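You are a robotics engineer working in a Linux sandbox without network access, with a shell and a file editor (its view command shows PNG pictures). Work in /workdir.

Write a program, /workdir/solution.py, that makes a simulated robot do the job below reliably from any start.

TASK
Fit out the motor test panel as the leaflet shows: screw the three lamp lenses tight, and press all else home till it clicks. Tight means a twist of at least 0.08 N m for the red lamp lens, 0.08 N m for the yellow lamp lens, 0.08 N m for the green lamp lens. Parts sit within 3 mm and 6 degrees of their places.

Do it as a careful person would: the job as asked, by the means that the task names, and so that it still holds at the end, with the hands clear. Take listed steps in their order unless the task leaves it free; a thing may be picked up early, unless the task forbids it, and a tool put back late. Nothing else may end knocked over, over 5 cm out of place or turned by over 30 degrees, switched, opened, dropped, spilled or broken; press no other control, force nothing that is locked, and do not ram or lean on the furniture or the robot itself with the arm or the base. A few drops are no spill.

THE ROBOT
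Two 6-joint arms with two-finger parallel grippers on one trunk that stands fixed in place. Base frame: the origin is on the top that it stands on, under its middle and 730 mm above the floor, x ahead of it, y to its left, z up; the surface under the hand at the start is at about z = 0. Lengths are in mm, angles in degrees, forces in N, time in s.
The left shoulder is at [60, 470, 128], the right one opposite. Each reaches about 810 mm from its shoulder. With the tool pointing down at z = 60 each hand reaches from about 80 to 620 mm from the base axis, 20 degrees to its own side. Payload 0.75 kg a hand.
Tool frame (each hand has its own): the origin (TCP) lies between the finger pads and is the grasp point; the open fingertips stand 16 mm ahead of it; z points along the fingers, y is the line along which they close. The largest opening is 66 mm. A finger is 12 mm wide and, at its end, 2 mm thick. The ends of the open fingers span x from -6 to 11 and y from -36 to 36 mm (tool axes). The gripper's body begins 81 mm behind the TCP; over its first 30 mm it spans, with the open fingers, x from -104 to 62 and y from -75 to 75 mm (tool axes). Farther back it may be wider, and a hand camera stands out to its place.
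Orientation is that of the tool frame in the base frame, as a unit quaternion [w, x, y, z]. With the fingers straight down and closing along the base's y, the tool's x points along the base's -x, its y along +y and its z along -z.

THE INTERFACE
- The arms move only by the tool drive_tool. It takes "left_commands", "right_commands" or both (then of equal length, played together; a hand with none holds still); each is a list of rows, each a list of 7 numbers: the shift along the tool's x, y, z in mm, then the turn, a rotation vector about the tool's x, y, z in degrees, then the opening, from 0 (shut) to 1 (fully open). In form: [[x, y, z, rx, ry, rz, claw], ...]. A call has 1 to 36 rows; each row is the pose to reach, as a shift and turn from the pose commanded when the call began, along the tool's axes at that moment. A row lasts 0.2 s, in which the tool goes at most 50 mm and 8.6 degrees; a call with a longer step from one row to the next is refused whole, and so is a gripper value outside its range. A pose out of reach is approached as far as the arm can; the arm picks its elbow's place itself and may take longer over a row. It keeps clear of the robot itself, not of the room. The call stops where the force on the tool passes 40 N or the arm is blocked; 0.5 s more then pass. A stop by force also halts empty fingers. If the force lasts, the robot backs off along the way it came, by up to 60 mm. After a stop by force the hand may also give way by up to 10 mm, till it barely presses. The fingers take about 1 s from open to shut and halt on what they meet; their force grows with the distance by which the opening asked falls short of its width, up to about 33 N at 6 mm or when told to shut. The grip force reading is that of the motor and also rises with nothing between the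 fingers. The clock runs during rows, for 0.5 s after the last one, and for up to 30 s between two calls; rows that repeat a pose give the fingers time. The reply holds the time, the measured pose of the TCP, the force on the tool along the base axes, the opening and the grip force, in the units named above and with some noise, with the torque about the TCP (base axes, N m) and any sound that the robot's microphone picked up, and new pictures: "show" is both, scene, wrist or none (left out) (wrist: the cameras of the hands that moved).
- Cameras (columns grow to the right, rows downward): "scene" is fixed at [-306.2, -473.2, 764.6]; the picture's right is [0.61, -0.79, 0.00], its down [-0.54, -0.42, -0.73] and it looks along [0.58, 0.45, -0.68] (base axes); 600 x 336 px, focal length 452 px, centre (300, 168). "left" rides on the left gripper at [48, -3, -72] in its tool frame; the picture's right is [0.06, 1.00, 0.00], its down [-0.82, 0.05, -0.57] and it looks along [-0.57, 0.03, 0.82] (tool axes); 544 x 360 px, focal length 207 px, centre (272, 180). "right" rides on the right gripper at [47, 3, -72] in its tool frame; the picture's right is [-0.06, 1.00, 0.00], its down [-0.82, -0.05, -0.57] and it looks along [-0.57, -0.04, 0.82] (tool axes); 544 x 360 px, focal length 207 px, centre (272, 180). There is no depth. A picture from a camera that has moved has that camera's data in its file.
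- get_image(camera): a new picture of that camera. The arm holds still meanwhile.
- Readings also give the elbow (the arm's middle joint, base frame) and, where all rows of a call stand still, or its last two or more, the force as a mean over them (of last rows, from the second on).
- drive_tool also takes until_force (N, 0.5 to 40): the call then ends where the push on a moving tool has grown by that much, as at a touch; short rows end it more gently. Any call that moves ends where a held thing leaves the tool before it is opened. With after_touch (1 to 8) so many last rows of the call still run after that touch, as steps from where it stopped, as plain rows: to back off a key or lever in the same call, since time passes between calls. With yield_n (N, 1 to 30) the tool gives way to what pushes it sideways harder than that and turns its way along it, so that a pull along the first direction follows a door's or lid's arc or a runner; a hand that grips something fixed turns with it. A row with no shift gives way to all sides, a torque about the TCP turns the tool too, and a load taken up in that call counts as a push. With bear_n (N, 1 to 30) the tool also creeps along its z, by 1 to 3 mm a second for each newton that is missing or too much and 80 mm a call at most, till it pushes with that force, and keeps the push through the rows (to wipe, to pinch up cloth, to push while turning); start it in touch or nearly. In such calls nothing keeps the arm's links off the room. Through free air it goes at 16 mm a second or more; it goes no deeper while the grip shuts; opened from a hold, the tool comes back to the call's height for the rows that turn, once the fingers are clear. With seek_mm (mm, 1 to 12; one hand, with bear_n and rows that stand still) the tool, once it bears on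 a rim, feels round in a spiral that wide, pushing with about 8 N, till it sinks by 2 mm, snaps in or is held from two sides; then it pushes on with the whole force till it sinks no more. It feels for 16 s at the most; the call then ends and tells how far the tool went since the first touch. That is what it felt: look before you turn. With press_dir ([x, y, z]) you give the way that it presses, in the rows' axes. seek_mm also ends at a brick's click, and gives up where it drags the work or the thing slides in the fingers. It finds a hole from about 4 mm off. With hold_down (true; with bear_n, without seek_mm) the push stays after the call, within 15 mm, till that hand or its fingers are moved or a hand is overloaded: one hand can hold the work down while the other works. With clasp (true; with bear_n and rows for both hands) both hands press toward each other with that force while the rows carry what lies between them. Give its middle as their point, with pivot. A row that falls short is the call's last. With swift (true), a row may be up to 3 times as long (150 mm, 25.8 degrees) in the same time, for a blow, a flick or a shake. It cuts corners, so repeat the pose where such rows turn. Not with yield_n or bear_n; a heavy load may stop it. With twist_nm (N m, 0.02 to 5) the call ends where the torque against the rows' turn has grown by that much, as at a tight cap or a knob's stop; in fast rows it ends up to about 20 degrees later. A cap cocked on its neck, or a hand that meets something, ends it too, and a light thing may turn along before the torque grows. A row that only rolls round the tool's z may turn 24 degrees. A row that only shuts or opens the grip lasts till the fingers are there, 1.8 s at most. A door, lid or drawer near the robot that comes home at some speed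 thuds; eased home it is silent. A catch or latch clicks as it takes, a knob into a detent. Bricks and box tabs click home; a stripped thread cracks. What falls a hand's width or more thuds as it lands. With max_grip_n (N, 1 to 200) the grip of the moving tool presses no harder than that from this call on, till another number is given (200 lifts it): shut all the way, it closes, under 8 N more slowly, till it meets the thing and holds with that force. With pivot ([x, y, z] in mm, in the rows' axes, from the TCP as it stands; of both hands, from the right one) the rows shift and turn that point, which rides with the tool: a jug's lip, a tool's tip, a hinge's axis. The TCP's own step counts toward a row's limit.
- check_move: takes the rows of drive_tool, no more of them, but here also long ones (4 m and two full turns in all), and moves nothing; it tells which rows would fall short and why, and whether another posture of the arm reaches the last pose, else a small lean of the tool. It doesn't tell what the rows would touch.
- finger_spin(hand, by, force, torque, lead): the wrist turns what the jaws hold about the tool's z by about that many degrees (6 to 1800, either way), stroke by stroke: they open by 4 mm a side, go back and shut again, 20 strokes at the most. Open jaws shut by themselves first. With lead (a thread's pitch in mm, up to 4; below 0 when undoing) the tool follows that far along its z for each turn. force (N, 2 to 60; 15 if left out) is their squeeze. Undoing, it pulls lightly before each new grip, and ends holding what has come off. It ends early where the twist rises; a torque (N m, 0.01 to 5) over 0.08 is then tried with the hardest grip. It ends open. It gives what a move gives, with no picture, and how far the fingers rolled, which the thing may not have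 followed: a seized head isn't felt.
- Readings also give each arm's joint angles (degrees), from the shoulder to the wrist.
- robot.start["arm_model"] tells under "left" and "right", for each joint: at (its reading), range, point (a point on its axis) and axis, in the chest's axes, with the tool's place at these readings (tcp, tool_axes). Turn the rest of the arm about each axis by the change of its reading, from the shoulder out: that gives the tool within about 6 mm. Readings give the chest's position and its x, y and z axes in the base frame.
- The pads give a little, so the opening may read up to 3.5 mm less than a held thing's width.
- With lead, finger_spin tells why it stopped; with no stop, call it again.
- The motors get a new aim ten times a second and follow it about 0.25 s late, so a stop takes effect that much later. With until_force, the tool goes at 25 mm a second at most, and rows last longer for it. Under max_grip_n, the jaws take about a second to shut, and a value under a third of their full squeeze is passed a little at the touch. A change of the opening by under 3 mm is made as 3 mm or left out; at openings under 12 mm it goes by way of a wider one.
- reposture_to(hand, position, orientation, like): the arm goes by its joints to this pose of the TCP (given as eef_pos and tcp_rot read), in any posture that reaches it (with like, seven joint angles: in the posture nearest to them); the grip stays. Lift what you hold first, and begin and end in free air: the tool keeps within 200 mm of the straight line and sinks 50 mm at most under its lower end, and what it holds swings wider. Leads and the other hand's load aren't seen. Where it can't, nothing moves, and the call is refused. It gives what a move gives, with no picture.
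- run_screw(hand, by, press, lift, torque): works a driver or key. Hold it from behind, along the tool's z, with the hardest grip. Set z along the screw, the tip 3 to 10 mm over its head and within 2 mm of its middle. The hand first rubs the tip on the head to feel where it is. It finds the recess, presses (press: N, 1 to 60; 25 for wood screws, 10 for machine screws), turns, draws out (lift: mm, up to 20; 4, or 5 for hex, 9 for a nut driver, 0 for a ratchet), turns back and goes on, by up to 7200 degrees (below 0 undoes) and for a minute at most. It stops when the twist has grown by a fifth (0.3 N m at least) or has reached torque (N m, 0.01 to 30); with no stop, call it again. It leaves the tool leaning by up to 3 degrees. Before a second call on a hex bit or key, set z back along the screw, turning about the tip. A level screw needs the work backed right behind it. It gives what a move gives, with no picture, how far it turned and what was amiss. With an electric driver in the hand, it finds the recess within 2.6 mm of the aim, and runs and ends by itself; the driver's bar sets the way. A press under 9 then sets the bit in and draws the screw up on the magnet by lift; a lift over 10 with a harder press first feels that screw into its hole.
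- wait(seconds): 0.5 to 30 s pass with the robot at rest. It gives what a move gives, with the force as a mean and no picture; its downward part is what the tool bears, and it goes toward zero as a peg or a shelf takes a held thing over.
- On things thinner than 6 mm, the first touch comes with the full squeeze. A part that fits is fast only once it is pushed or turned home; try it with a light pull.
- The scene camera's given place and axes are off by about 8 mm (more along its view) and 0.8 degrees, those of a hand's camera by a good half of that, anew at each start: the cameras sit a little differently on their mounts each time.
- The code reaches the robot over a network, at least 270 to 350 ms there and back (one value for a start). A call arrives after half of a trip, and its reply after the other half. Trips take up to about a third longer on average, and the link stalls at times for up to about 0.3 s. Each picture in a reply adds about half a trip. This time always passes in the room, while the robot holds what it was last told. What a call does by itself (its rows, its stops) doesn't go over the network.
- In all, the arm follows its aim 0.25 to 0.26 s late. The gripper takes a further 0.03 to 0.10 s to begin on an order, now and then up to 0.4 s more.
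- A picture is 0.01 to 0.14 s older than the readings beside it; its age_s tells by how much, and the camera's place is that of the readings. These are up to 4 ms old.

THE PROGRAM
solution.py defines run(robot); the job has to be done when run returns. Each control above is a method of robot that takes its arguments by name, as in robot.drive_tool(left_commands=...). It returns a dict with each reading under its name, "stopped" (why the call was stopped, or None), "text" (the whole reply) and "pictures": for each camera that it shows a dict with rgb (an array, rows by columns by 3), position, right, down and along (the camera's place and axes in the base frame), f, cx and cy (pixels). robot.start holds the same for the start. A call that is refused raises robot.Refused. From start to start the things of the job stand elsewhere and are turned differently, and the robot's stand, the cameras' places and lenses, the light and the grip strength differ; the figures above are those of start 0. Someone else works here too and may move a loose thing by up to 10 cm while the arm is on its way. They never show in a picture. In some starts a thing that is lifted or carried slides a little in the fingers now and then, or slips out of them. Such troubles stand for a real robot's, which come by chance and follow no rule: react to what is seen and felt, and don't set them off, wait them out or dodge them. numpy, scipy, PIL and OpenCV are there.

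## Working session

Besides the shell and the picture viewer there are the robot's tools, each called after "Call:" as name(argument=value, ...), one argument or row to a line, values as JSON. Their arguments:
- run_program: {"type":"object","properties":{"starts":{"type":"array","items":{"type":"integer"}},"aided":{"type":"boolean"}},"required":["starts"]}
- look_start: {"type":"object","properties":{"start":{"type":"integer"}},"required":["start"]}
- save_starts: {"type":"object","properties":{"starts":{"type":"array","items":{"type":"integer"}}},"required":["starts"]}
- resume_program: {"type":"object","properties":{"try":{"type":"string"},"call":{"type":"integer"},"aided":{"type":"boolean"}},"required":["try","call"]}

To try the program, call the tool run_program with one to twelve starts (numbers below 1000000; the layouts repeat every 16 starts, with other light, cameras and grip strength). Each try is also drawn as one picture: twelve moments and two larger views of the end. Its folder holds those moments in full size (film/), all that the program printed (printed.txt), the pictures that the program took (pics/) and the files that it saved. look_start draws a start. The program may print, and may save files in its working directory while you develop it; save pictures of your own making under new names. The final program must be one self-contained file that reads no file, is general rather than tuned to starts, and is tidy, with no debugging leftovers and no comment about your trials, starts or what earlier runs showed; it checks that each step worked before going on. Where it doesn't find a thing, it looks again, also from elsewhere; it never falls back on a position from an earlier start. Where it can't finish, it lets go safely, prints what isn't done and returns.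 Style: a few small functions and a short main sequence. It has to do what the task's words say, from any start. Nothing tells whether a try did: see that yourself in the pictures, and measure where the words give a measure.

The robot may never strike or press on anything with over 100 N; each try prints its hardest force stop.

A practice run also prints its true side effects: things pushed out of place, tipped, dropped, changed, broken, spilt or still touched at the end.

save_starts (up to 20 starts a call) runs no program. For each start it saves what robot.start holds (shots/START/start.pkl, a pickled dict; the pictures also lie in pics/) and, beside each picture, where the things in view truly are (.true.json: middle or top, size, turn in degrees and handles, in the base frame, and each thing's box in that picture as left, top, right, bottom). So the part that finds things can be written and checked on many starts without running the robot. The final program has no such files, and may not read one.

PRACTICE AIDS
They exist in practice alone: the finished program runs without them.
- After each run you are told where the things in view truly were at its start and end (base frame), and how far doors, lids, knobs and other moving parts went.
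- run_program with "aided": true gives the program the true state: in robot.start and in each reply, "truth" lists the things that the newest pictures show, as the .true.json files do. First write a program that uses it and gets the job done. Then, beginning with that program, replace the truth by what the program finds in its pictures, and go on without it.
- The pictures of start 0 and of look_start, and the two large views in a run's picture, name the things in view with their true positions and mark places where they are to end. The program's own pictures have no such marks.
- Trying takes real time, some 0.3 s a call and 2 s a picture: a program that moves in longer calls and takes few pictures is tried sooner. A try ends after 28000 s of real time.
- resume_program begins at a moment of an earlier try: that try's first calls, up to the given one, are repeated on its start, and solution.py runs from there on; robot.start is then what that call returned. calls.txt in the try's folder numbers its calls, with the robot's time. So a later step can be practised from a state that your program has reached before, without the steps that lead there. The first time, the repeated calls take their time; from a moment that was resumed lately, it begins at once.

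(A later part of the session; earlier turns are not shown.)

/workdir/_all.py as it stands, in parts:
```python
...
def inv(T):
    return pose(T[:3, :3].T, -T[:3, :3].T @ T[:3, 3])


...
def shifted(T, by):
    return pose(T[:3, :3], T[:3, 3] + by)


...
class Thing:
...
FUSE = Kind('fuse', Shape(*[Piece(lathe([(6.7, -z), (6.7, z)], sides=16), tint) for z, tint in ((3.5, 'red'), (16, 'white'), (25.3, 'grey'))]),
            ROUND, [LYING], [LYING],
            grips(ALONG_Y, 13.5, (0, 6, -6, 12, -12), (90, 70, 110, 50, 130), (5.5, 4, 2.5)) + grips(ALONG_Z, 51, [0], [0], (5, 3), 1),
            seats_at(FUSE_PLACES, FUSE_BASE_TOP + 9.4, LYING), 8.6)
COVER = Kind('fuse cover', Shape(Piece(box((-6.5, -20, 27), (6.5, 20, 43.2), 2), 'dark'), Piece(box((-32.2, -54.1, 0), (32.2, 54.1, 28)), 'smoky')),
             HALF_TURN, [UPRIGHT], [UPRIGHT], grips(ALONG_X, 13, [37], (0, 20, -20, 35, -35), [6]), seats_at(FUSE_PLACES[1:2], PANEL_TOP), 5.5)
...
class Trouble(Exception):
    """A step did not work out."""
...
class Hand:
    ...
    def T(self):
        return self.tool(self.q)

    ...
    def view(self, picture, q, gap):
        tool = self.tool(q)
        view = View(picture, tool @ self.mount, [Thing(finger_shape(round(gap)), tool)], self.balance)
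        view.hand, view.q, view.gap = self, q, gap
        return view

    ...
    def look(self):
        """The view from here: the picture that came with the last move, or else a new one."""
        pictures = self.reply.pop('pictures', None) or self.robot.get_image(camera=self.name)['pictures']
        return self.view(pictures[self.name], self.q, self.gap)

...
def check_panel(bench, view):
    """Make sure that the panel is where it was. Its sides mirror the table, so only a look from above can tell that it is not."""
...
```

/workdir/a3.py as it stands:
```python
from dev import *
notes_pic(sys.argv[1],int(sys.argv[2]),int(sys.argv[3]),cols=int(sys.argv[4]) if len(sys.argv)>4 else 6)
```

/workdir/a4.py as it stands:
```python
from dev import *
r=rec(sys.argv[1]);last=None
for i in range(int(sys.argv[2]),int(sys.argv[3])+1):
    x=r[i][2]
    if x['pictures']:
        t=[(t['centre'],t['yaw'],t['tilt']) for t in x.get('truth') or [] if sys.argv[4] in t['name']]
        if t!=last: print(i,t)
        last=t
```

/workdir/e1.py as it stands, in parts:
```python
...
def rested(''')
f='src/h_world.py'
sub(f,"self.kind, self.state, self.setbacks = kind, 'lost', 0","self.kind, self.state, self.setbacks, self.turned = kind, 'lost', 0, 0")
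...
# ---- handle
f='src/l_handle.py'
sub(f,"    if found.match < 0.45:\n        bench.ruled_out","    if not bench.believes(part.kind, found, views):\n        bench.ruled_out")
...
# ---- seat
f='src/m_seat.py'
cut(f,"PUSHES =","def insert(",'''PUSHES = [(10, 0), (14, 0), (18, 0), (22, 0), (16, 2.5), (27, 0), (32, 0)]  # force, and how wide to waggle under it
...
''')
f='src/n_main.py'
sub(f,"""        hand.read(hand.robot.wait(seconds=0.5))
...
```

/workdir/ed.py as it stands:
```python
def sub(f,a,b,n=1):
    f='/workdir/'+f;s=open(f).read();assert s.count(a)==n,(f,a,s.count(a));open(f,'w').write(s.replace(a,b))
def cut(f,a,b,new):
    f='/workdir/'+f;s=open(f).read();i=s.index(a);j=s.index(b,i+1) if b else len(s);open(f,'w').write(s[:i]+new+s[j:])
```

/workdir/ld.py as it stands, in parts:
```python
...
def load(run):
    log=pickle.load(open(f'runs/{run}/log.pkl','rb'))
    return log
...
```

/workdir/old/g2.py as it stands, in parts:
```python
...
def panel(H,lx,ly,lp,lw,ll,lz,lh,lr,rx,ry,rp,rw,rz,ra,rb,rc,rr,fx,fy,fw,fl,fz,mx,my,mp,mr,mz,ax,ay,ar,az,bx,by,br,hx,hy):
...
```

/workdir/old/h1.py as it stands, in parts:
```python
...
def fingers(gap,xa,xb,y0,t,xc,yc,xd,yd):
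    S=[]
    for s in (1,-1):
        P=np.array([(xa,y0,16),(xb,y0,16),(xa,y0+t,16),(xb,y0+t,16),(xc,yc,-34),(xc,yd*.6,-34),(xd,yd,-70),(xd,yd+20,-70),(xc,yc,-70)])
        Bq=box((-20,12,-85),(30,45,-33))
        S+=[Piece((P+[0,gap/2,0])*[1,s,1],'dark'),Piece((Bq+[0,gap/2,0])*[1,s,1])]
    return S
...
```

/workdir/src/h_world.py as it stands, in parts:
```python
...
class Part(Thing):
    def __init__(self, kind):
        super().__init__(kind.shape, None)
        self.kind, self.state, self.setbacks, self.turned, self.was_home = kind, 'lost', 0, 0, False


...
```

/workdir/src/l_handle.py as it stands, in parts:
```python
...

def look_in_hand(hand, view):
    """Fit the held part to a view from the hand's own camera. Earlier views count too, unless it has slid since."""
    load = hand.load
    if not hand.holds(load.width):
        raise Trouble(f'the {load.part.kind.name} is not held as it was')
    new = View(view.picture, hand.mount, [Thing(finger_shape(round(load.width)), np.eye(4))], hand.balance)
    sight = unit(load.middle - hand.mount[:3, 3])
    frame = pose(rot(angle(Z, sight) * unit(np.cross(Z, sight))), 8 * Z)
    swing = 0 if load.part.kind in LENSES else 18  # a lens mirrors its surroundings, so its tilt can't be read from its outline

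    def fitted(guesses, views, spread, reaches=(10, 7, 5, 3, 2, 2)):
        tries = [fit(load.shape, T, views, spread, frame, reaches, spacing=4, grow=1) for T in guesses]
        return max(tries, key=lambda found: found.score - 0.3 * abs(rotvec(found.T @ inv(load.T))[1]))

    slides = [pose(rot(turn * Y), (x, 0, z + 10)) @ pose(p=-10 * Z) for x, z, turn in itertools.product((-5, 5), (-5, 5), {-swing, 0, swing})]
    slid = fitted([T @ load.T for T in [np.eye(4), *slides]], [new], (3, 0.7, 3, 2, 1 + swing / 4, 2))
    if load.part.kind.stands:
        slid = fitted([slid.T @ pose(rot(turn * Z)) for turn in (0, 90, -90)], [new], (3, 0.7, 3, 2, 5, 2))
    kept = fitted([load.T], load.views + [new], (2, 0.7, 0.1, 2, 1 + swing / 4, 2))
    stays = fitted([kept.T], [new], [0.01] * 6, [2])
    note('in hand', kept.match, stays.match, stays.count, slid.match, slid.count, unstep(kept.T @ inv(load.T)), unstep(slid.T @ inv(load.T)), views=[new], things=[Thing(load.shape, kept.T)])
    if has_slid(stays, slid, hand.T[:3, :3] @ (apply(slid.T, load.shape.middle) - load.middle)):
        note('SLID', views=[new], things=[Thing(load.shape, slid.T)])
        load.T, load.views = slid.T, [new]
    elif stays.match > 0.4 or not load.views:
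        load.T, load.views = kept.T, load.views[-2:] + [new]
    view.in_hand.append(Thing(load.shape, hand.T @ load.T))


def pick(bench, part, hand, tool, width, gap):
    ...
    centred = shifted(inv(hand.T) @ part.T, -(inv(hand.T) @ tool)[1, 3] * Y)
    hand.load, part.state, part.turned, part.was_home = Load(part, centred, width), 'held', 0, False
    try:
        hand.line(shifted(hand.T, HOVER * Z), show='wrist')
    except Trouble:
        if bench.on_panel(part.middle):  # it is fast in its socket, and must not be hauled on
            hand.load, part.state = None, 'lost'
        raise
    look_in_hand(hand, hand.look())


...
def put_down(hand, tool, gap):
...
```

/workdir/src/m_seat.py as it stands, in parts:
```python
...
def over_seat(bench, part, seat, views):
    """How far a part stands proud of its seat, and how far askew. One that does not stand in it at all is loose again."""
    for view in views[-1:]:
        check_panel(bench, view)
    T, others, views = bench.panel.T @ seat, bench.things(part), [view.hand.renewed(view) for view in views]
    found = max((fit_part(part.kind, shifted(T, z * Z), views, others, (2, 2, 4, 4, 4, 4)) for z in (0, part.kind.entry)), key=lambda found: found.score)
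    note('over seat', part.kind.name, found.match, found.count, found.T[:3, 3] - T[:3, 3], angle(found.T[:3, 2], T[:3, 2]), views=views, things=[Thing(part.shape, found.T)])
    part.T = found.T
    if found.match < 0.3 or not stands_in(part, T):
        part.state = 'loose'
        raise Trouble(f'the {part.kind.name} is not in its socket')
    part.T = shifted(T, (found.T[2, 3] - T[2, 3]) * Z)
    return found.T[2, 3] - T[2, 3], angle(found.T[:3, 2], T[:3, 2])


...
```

View /workdir/v/a.png

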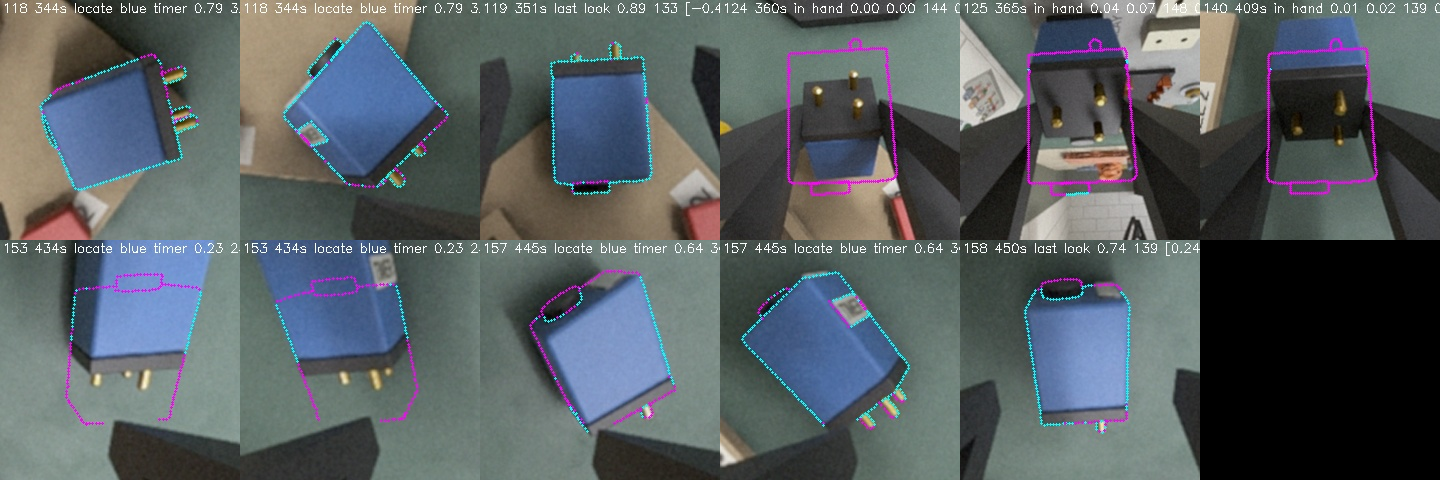

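```bash
cd /workdir; cat > a11.py <<'EOF'
import sys,glob,collections
D=collections.defaultdict(list)
for f in sorted(sum([glob.glob('runs/%s_start*/notes.txt'%r) for r in sys.argv[1:]],[])):
    kind=''
    for l in open(f):
        w=l.split()
        if w[2]=='locate': kind=' '.join(x for x in w[3:6] if x[0].isalpha()).split()[-1]
        if w[2]=='in' and w[3]=='hand': D[kind].append((max(float(w[5]),float(w[7])),float(w[5]),int(w[6]),f[5:16],w[0]))
for k,v in D.items():
    v.sort(); print(k,len(v)); [print('    ',x) for x in v[:6]]
EOF
python3 a11.py 011 013 015
```

```text
capacitor 135
     (0.38, 0.34, 129, '015_start90', '56')
     (0.45, 0.41, 124, '013_start79', '57')
     (0.47, 0.46, 107, '011_start63', '56')
     (0.48, 0.46, 123, '015_start89', '74')
     (0.48, 0.46, 127, '013_start66', '57')
     (0.49, 0.45, 122, '013_start68', '56')
relay 84
     (0.57, 0.57, 117, '011_start48', '94')
     (0.64, 0.64, 114, '015_start88', '76')
     (0.65, 0.64, 113, '013_start65', '94')
     (0.67, 0.66, 178, '013_start67', '81')
     (0.69, 0.58, 115, '011_start56', '75')
     (0.69, 0.69, 115, '013_start70', '91')
timer 78
     (0.18, 0.13, 124, '015_start92', '114')
     (0.22, 0.02, 139, '015_start84', '140')
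     (0.27, 0.0, 144, '015_start84', '124')
     (0.27, 0.07, 148, '015_start84', '125')
     (0.71, 0.24, 203, '011_start61', '177')
     (0.71, 0.7, 126, '015_start80', '149')
fuse 253
     (0.25, 0.25, 88, '013_start71', '133')
     (0.26, 0.23, 84, '015_start90', '148')
     (0.28, 0.22, 95, '013_start78', '218')
     (0.28, 0.24, 87, '013_start64', '172')
     (0.28, 0.24, 92, '013_start78', '238')
     (0.28, 0.27, 81, '015_start89', '133')
cover 68
     (0.34, 0.23, 148, '011_start56', '289')
     (0.34, 0.28, 152, '011_start56', '234')
     (0.35, 0.21, 152, '011_start56', '222')
     (0.37, 0.35, 143, '015_start80', '258')
     (0.39, 0.3, 129, '013_start69', '273')
     (0.4, 0.3, 123, '015_start90', '248')
plug 291
     (0.29, 0.21, 43, '015_start89', '204')
     (0.33, 0.17, 43, '015_start89', '206')
     (0.78, 0.7, 44, '013_start68', '622')
     (0.78, 0.72, 50, '015_start84', '332')
     (0.78, 0.78, 47, '011_start56', '367')
     (0.8, 0.76, 47, '013_start79', '268')
lens 204
     (0.53, 0.43, 81, '015_start92', '422')
     (0.57, 0.51, 81, '013_start68', '725')
     (0.58, 0.57, 54, '015_start84', '552')
     (0.59, 0.47, 81, '015_start92', '425')
     (0.6, 0.49, 73, '011_start59', '279')
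     (0.6, 0.58, 54, '011_start58', '506')
```

```bash
cd /workdir; python3 a3.py 015_start95 136 200 7; python3 a4.py 015_start95 140 200 "cartridge fuse" | cut -c1-200; grep -v " find \| tinted " runs/015_start95/notes.txt | awk '$1>=134 && $1<=215' | grep -v "push\|feel" | cut -c1-170
```

```text
142 [([325.0, 304.0, 16.0], -170.0, 0), ([329.0, 38.0, 48.0], 90.0, 176), ([216.0, 353.0, 68.0], -74.0, 16)]
143 [([325.0, 304.0, 16.0], -170.0, 0), ([329.0, 38.0, 48.0], 90.0, 176), ([331.0, 75.0, 104.0], -90.0, 2)]
158 [([325.0, 304.0, 16.0], -170.0, 0), ([329.0, 38.0, 48.0], 90.0, 176), ([331.0, 74.0, 53.0], -90.0, 8)]
169 [([325.0, 304.0, 16.0], -170.0, 0), ([329.0, 38.0, 48.0], 90.0, 176), ([331.0, 73.0, 109.0], -90.0, 8)]
170 [([325.0, 304.0, 16.0], -170.0, 0), ([329.0, 38.0, 48.0], 90.0, 176), ([332.0, 74.0, 102.0], -91.0, 3)]
186 [([325.0, 304.0, 16.0], -170.0, 0), ([329.0, 38.0, 48.0], 90.0, 176), ([331.0, 74.0, 53.0], -90.0, 10)]
197 [([325.0, 304.0, 16.0], -170.0, 0), ([329.0, 38.0, 48.0], 90.0, 176), ([330.0, 74.0, 108.0], -89.0, 10)]
198 [([325.0, 304.0, 16.0], -170.0, 0), ([329.0, 38.0, 48.0], 90.0, 176), ([330.0, 74.0, 105.0], -90.0, 2)]
135 390s HOME fuse
137 397s locate fuse 0.65 269 [214.46 358.6 14.09] 74.00 [0.07 0.28 0.66]
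137 397s take 0.33 left [218.69 359.93 27.31] 4.00 13.50 29.50
138 400s last look 0.70 151 [-0.17 -0.08 -0.28]
140 404s at grip [0.2 -0.56 -0.04 -0.13 0.07 0.06] [1.3 -0.4 -0.6]
141 406s shut 12.60 13.50 [0.2 -0.56 -0.04 -0.13 0.07 0.06] [2.9 -1. -0.6]
142 408s in hand 0.69 0.69 82 0.72 88 [-0.19 0.13 0.11 -0.07 2.56 -0.28] [-0.32 0.11 0.52 -0.29 2.14 -0.36]
142 408s deliver 0.15 True [340.15 77.59 59.74] 17.70 29.50
143 411s in hand 0.49 0.29 82 0.34 94 [0.07 -0.07 0.04 -0.34 -0.06 -0.22] [0.3 0.27 -0.19 -0.05 -1.44 -1.05]
143 411s panel 0.83 339 [-0.25 0.2 0.41]
145 415s above [0.01 -0.5 12.8 -0.02 0.06 -0.06] [2.5 -2.6 -0.8]
159 446s panel 0.92 225 [-0.28 0.23 -0.89]
159 446s over seat fuse 0.55 263 [0.62 -0.06 5.07] 6.48
159 446s TROUBLE the fuse is not in its socket
163 454s locate fuse 0.59 267 [332.79 78.48 53.68] 83.07 [-0.22 -0.08 0.61]
164 457s from above 0.84 392 0.53 [333.71 4.34 0.11 -0.13 -0.17 0.68] [333.19 4.63 0. 0. 0. 0.62]
164 457s take 0.09 left [334.99 78.51 64.53] 6.93 13.50 29.50
165 460s last look 0.68 138 [-0.74 -0.45 1.61]
167 464s at grip [-0.08 0.37 -0.18 0.25 0.2 0.16] [-1.7 1.2 -1.7]
168 465s shut 12.90 13.50 [0.42 0.06 -0.28 0.16 0.08 0.06] [4.8 -6.1 0.7]
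169 467s in hand 0.44 0.44 87 0.46 88 [0.49 0.03 0.32 -0.01 0.87 -0.5 ] [0.82 -0.02 -0.21 -0.07 1.2 -0.4 ]
169 467s deliver 0.23 True [336.72 78.21 57.64] 2.71 29.50
170 469s in hand 0.39 0.34 85 0.39 106 [-0. 0.03 -0.01 -0.05 0.05 -0.15] [1.14 -0.09 -1.66 -0.13 -1.3 0.16]
170 469s panel 0.96 284 [0.14 -0.16 0.01]
171 472s above [-0.31 -0.49 11.95 -0.03 0.1 0.15] [1.5 -2.8 -1.3]
187 512s panel 0.88 286 [-0.71 -0.13 -0.39]
187 512s over seat fuse 0.57 261 [0.54 -0.2 4.44] 7.63
187 512s TROUBLE the fuse is not in its socket
191 520s locate fuse 0.56 269 [333.25 78.49 52.84] 81.76 [0.33 0.02 0.4 ]
192 524s from above 0.84 394 0.25 [333.52 4.57 -0.12 -0.15 -0.16 0.6 ] [333.18 4.67 0. 0. 0. 0.62]
192 524s take 0.09 left [335.2 78.51 63.73] 8.24 13.50 29.50
193 526s last look 0.63 132 [-0.46 -0.03 1.4 ]
195 530s at grip [-0.2 0.53 -0.2 0.08 -0.02 0.35] [-0.4 1.6 -1.9]
196 532s shut 12.90 13.50 [-0.59 0.24 -0.12 0.07 0.07 -0.11] [-1.8 2.1 0.3]
197 534s in hand 0.52 0.52 89 0.51 105 [0.7 0.08 0.25 0.27 -1.62 -1.07] [2.28 -0.16 -2.37 -0.04 0.39 -0.91]
197 534s deliver 0.10 True [335.91 78.36 57.99] 2.52 29.50
198 536s in hand 0.44 0.36 85 0.42 99 [-0.02 0.08 -0. 0.29 0.36 -0.07] [0.56 -0. -0.81 0.19 -1.6 0.14]
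198 536s panel 0.95 315 [0. -0.04 0.64]
199 539s above [0.27 -0.01 12.64 0.16 0.06 0.09] [-4.6 8.1 -3.9]
203 546s > drive_tool heard: snap
206 551s HOME fuse
208 556s locate fuse 0.76 203 [325.37 308.59 15.58] 89.88 [-0.1 0.43 -0.42]
208 556s take 4.37 left [328.81 309.22 28.72] 0.12 51.00 67.00
209 559s last look 0.80 111 [-0.09 -0.01 0.11]
211 563s at grip [0.88 -0.44 -0.45 -0.01 0.03 0.02] [3.5 -2.2 0.1]
212 565s shut 50.00 51.00 [1.16 -0.55 -0.32 -0.05 -0.03 0.03] [-3. 0.7 -0.5]
213 568s in hand 0.71 0.71 126 0.75 128 [-0.21 0.12 -0.08 0.48 0.34 0.18] [0.61 0.14 -0.75 0.39 -2.23 -0.12]
213 568s deliver 3.48 False [153.17 265.27 18.77] 5.17 67.00
214 574s in hand 0.68 0.63 127 0.67 139 [-0.41 0. -0.06 0.05 2.21 -0.02] [0.6 -0.18 -1.41 -1.4 0.68 -0.96]
```

View /workdir/v/a.png

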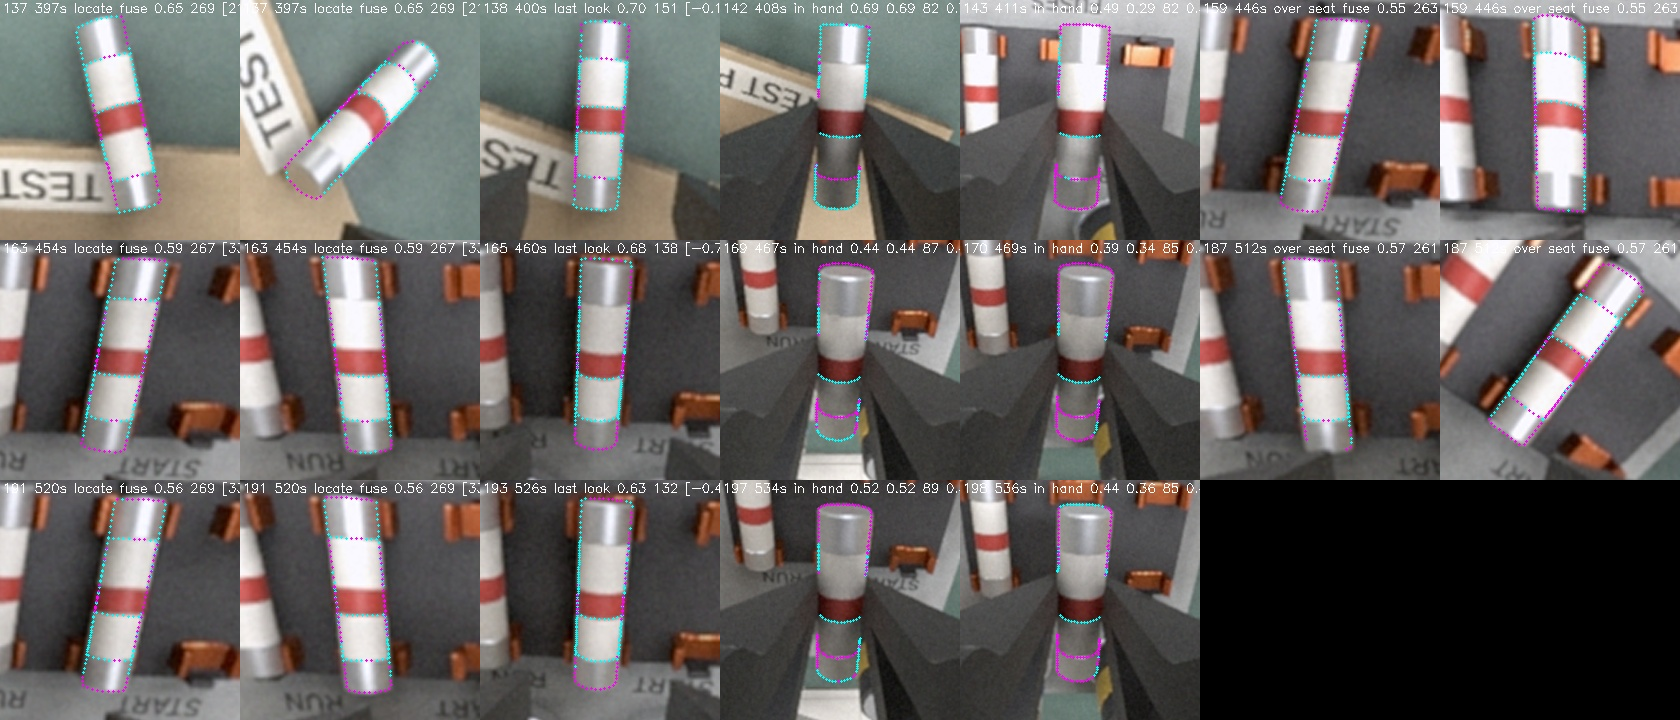

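```bash
cd /workdir; grep -v " find \| tinted " runs/015_start89/notes.txt | awk '$1>=198 && $1<=235' | cut -c1-150; python3 a4.py 015_start89 197 225 "link plug" | cut -c1-170;  grep -v " find \| tinted " runs/015_start92/notes.txt | awk '$1>=108 && $1<=128' | cut -c1-170; python3 a3.py 015_start89 198 222 7
```

```text
198 546s locate link plug 0.86 152 [220.57 -487.32 11.09] 90.33 [-0.01 -0.59 -0.06]
198 546s take 4.52 right [230.64 -496.55 23.46] 48.03 31.50 38.50
200 556s last look 0.90 89 [0.63 0.16 -0.37]
202 560s at grip [0.76 -0.71 -0.11 0.1 0.01 -0.07] [0.3 -1.3 -2.4]
203 561s shut 32.10 31.50 [0.84 -0.57 -0.04 0.11 0. -0.07] [-0.1 -0.7 -0.1]
204 563s in hand 0.20 0.21 43 0.29 46 [2.02 0.43 1.13 -0.45 0.89 0.74] [5.96 0.43 4.13 -0.72 1.62 1.02]
204 563s deliver 0.51 True [284.77 -100.88 62.45] 42.16 47.50
206 573s in hand 0.19 0.17 43 0.33 47 [1.01 -0. 0.65 -0.16 2.02 0.3 ] [5.06 -0.18 3.25 -0.13 -0.45 0.21]
206 573s panel 0.90 340 [0.07 -0.25 0.25]
207 576s above [0.34 0.11 11.6 -0.3 0.04 0.01] [-1.5 1.5 -2.5]
209 580s feel 0 [1.05 0.46 7.6 0.13 0.18 -0.43] [1.9 2. 7.9]
210 585s feel 1.50 [1.54 -2.39 6.56 -0.25 0.42 -0.72] [0.1 -4.6 7.4]
211 590s feel 3 [0.98 -2.57 2.66 -0.31 0.7 -0.73] [2.4 1.1 2.2]
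212 592s push 10 [0.8 -2.59 1.7 0.05 0.41 -0.84] [0.2 -0.7 10.5]
213 593s push 14 [0.73 -2.57 1.34 -0.09 0.35 -0.95] [1.2 -0.5 14.8]
214 595s push 18 [0.68 -2.35 -0.02 -0.06 0.27 -1.06] [2.3 4.7 17. ]
215 596s push 22 [0.75 -2.05 -0.96 -0.09 -0.12 -1.09] [2.5 5.2 22.2]
216 602s push 16 [0.5 -1.42 -1.68 0.04 -0.06 -0.71] [1.3 3.8 14.9]
217 603s push 27 [0.49 -1.29 -2.13 -0.14 -0.46 -0.6 ] [6.7 9.2 30. ]
218 605s push 32 [0.44 -1.42 -2.13 0.04 -0.68 -0.53] [8.1 11. 32.4]
223 619s panel 0.90 276 [-0.37 0.52 0.28]
223 619s over seat link plug 0.91 110 [-0.39 0.32 2.32] 0.35
228 633s push 10 [0.97 -0.35 -0.35 0.11 -0.03 0.14] [0.9 2.1 12.8]
229 634s > drive_tool heard: snap
229 634s push 14 [0.8 -0.65 -1.58 0.18 -0.15 0.18] [7.2 11.8 19. ]
231 638s HOME link plug
233 645s locate link plug 0.89 149 [394.11 -211.86 6.39] 92.75 [0.21 0.03 -0.71]
233 645s take 5.91 right [387.9 -212.21 19.92] 2.75 19.30 35.30
234 650s last look 0.89 80 [-0.55 0.04 0.37]
197 [([388.0, -211.0, 7.0], 95.0, 90), ([215.0, -487.0, 11.0], -116.0, 90), ([340.0, -233.0, 12.0], 90.0, 95)]
198 [([215.0, -487.0, 11.0], -116.0, 90), ([340.0, -233.0, 12.0], 90.0, 95)]
204 [([219.0, -487.0, 61.0], -53.0, 90), ([341.0, -230.0, 12.0], 89.0, 94)]
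206 [([280.0, -83.0, 105.0], -107.0, 3), ([341.0, -230.0, 12.0], 89.0, 94)]
222 [([388.0, -211.0, 7.0], 95.0, 90), ([280.0, -85.0, 50.0], -91.0, 0), ([341.0, -230.0, 12.0], 89.0, 94)]
108 315s locate blue timer 0.71 259 [479.3 -319.9 17.51] 89.90 [-0.05 0.2 -0.41]
108 315s take 1.13 right [481.81 -327.52 17.88] 44.91 34 50.00
110 326s last look 0.76 118 [-0.3 0.35 0.02]
112 330s at grip [0.82 0.71 -0.03 -0.14 0.02 0.02] [1.2 0.5 -1.5]
113 332s shut 33.10 34 [0.91 0.7 0.07 -0.14 0. 0.01] [1.8 0.7 -0.3]
114 334s in hand 0.13 0.13 124 0.18 110 [1.09 0.03 0.76 -0. 1.84 0.19] [-6.7 0.35 9.21 64.41 2.35 62.12]
114 334s deliver 0.65 True [404.39 -96.27 71.81] 47.21 50.00
115 337s > drive_tool stopped in row 7 (right hand): the held thing left the tool; the commanded pose is now the measured one
115 337s TROUBLE the right hand was stopped: stopped in row 7 (right hand): the held thing left the tool; the commanded pose is now the measured one
121 348s seek blue timer [467.79 -245.9 20. ] loose
123 355s locate blue timer 0.78 268 [482.37 -238.25 17.35] 89.57 [0.24 0.45 0.3 ]
123 355s take 4.33 right [486.92 -244.96 25.41] 0.93 34 50.00
124 360s last look 0.88 142 [-0.75 -0.44 0.41]
126 364s at grip [-0.35 0.43 0.67 -0.04 0.04 -0.04] [1.7 -0.4 -0.2]
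127 366s shut 33.10 34 [-0.4 0.38 0.82 -0.11 -0.01 -0.07] [4.9 3.2 -0.4]
128 368s in hand 0.88 0.87 150 0.88 150 [-0.32 -0.13 -0.1 0.18 0.79 0.64] [-0.32 -0.14 -0.1 0.2 0.8 0.67]
128 368s deliver 4.12 False [149.78 -112.67 25.39] 1.19 50.00
```

View /workdir/v/a.png

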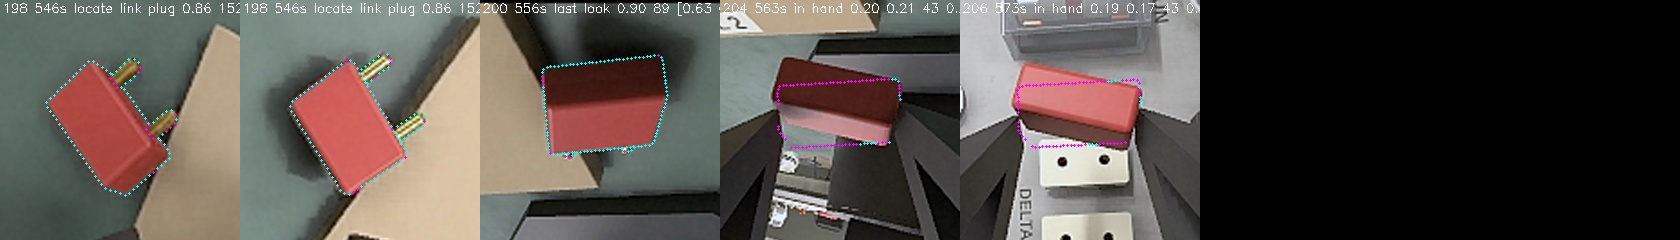

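```bash
cd /workdir; python3 - <<'EOF'
from ed import *
sub('src/l_handle.py','''    """Fit the held part to a view from the hand's own camera. Earlier views count too, unless it has slid since."""
''','''    """Fit the held part to a view from the hand's own camera. Earlier views count too, unless it has slid since.
    Returns whether it can be made out at all; if not, it has swung or twisted in the fingers."""
''')
sub('src/l_handle.py','''    view.in_hand.append(Thing(load.shape, hand.T @ load.T))
''','''    view.in_hand.append(Thing(load.shape, hand.T @ load.T))
    return stays.match + slid.match > (0.3 if load.part.kind in (FUSE, COVER) else 0.6) or load.part.setbacks > 3
''')
sub('src/l_handle.py','''    look_in_hand(hand, hand.look())
''','''    if not look_in_hand(hand, hand.look()):
        put_down(hand, shifted(tool, 6 * Z), gap)
        raise Trouble(f'the {part.kind.name} came up askew')
''')
sub('src/n_main.py','''    look_in_hand(hand, view)
    if to_seat:
        check_panel(bench, view)
    now = bench.panel.T @ goal @ inv(hand.load.T)
''','''    if not look_in_hand(hand, view) and to_seat:
        hand.load.tries_left = 0
        raise Trouble(f'the {part.kind.name} is askew in the fingers')
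    if to_seat:
        check_panel(bench, view)
    now = shifted(bench.panel.T @ goal @ inv(hand.load.T), part.nudge)
''')
sub('src/m_seat.py','''        part.state = 'loose'
        raise Trouble(f'the {part.kind.name} is not in its socket')
''','''        part.state = 'loose'
        if part.kind is FUSE:  # next time, aim a little toward the end that went down
            part.nudge = np.clip(part.nudge - np.sign(found.T[2, 2]) * found.T[:3, 2] * (0.9, 0.9, 0), -2, 2)
        raise Trouble(f'the {part.kind.name} is not in its socket')
''')
sub('src/h_world.py',"self.kind, self.state, self.setbacks, self.turned, self.was_home = kind, 'lost', 0, 0, False","self.kind, self.state, self.was_home = kind, 'lost', False\n        self.setbacks, self.turned, self.nudge = 0, 0, np.zeros(3)")
EOF
cat > a12.py <<'EOF'
import sys,glob,collections,re
D=collections.defaultdict(list)
for f in sorted(sum([glob.glob('runs/%s_start*/notes.txt'%r) for r in sys.argv[2:]],[])):
    kind='';cur=None
    for l in open(f):
        w=l.replace('[',' ').replace(']',' ').split()
        if w[2]=='locate': kind=' '.join(x for x in w[3:6] if x[0].isalpha()).split()[-1]
        if w[2]=='above': cur=[f[5:16],w[0],'a%s'%w[5]]
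        elif cur is not None and w[2]=='feel': cur.append('f%s:%s'%(w[3][:3],w[6]))
        elif cur is not None and w[2]=='push': cur.append('p%s:%s'%(w[3],w[6]))
        elif cur is not None and 'heard' in l: cur.append('SNAP')
        elif cur is not None and w[2] in('HOME','TROUBLE','over'): D[kind].append(' '.join(cur+[w[2]])); cur=None
print('\n'.join(D[sys.argv[1]]))
EOF
python3 a12.py cover 011 013 015; python3 a4.py 015_start80 228 260 "fuse cover"
```

```text
011_start48 210 a10.34 f0:6.66 f1.5:4.51 SNAP f3:2.94 HOME
011_start50 340 a10. f0:7.75 f1.5:4.55 SNAP f3:3.59 HOME
011_start56 212 a10.21 f0:7.86 f1.5:7.78 f3:7.78 f4.5:7.3 TROUBLE
011_start56 224 a9.9 f0:7.63 f1.5:7.5 f3:7.63 f4.5:7.4 TROUBLE
011_start56 240 a10.25 f0:7.05 f1.5:6.98 f3:6.8 f4.5:6.62 TROUBLE
011_start56 295 a9.98 f0:-0.57 p10:-0.84 SNAP p14:-1.65 HOME
011_start57 231 a8.74 f0:0.64 SNAP p10:-1.11 HOME
011_start58 235 a9.73 f0:5.3 f1.5:3.03 SNAP f3:1.72 HOME
011_start59 187 a10.74 f0:1.79 p10:0.23 p14:0.05 SNAP p18:-1.19 HOME
011_start60 340 a8.93 f0:5.99 f1.5:3.36 SNAP f3:2.28 HOME
011_start61 263 a10.43 f0:5.43 f1.5:5.38 f3:5.14 SNAP f4.5:4.22 HOME
011_start62 227 a10.52 f0:4.76 f1.5:1.45 SNAP p10:-0.51 HOME
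011_start63 197 a8.82 f0:2.89 p10:1.8 SNAP p14:0.26 HOME
013_start64 453 a8.28 f0:0.9 p10:0.71 SNAP p14:-0.41 HOME
013_start65 208 a9.57 f0:0.66 SNAP p10:-0.51 HOME
013_start66 216 a9.97 f0:0.51 p10:-0.01 SNAP p14:-0.87 HOME
013_start67 174 a8.34 f0:-0.14 p10:-0.09 p14:-0.17 SNAP p18:-1.18 HOME
013_start68 560 a9.53 f0:1.14 p10:0.72 SNAP p14:-1.32 HOME
013_start69 279 a9.36 SNAP f0:-0.64 HOME
013_start70 195 a8.89 f0:0.77 p10:-0.37 SNAP p14:-1.44 HOME
013_start71 207 a9.39 f0:0.2 p10:-0.25 p14:-0.25 SNAP p18:-0.87 HOME
013_start78 260 a10.28 f0:1.08 p10:0.57 SNAP p14:-0.5 HOME
013_start79 190 a8.71 f0:0.61 p10:0.4 p14:0.23 SNAP p18:-0.63 HOME
015_start80 235 a9.23 f0:4.22 f1.5:4.03 f3:4.05 f4.5:4.03 TROUBLE
015_start80 265 a8.8 f0:6.18 f1.5:6.16 SNAP f3:5.03 HOME
015_start84 286 a8.42 f0:1.18 p10:-0.27 SNAP p14:-1.33 HOME
015_start88 200 a9.34 f0:0.9 SNAP p10:-0.72 HOME
015_start89 188 a10.43 f0:0.32 p10:0.12 p14:-0.27 SNAP p18:-0.93 HOME
015_start90 252 a9.15 f0:0.37 p10:0.12 SNAP p14:-0.84 HOME
015_start91 184 a9.4 f0:0.79 p10:-0.2 SNAP p14:-1.04 HOME
015_start92 248 a9.52 f0:-0.08 SNAP p10:-0.86 HOME
015_start93 211 a10.23 f0:0.3 p10:-0.1 SNAP p14:-0.9 HOME
015_start94 197 a8.06 f0:1.6 SNAP p10:-0.2 HOME
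015_start95 249 a8.9 f0:0.98 p10:0.37 SNAP p14:-0.65 HOME
228 [([354.0, 450.0, 87.0], -66.0, 0)]
229 [([282.0, 126.0, 106.0], -90.0, 1)]
244 [([496.0, 483.0, 74.0], 0.0, 0)]
251 [([498.0, 483.0, 22.0], 0.0, 0)]
258 [([497.0, 483.0, 77.0], 0.0, 0)]
259 [([282.0, 127.0, 109.0], -90.0, 2)]
```

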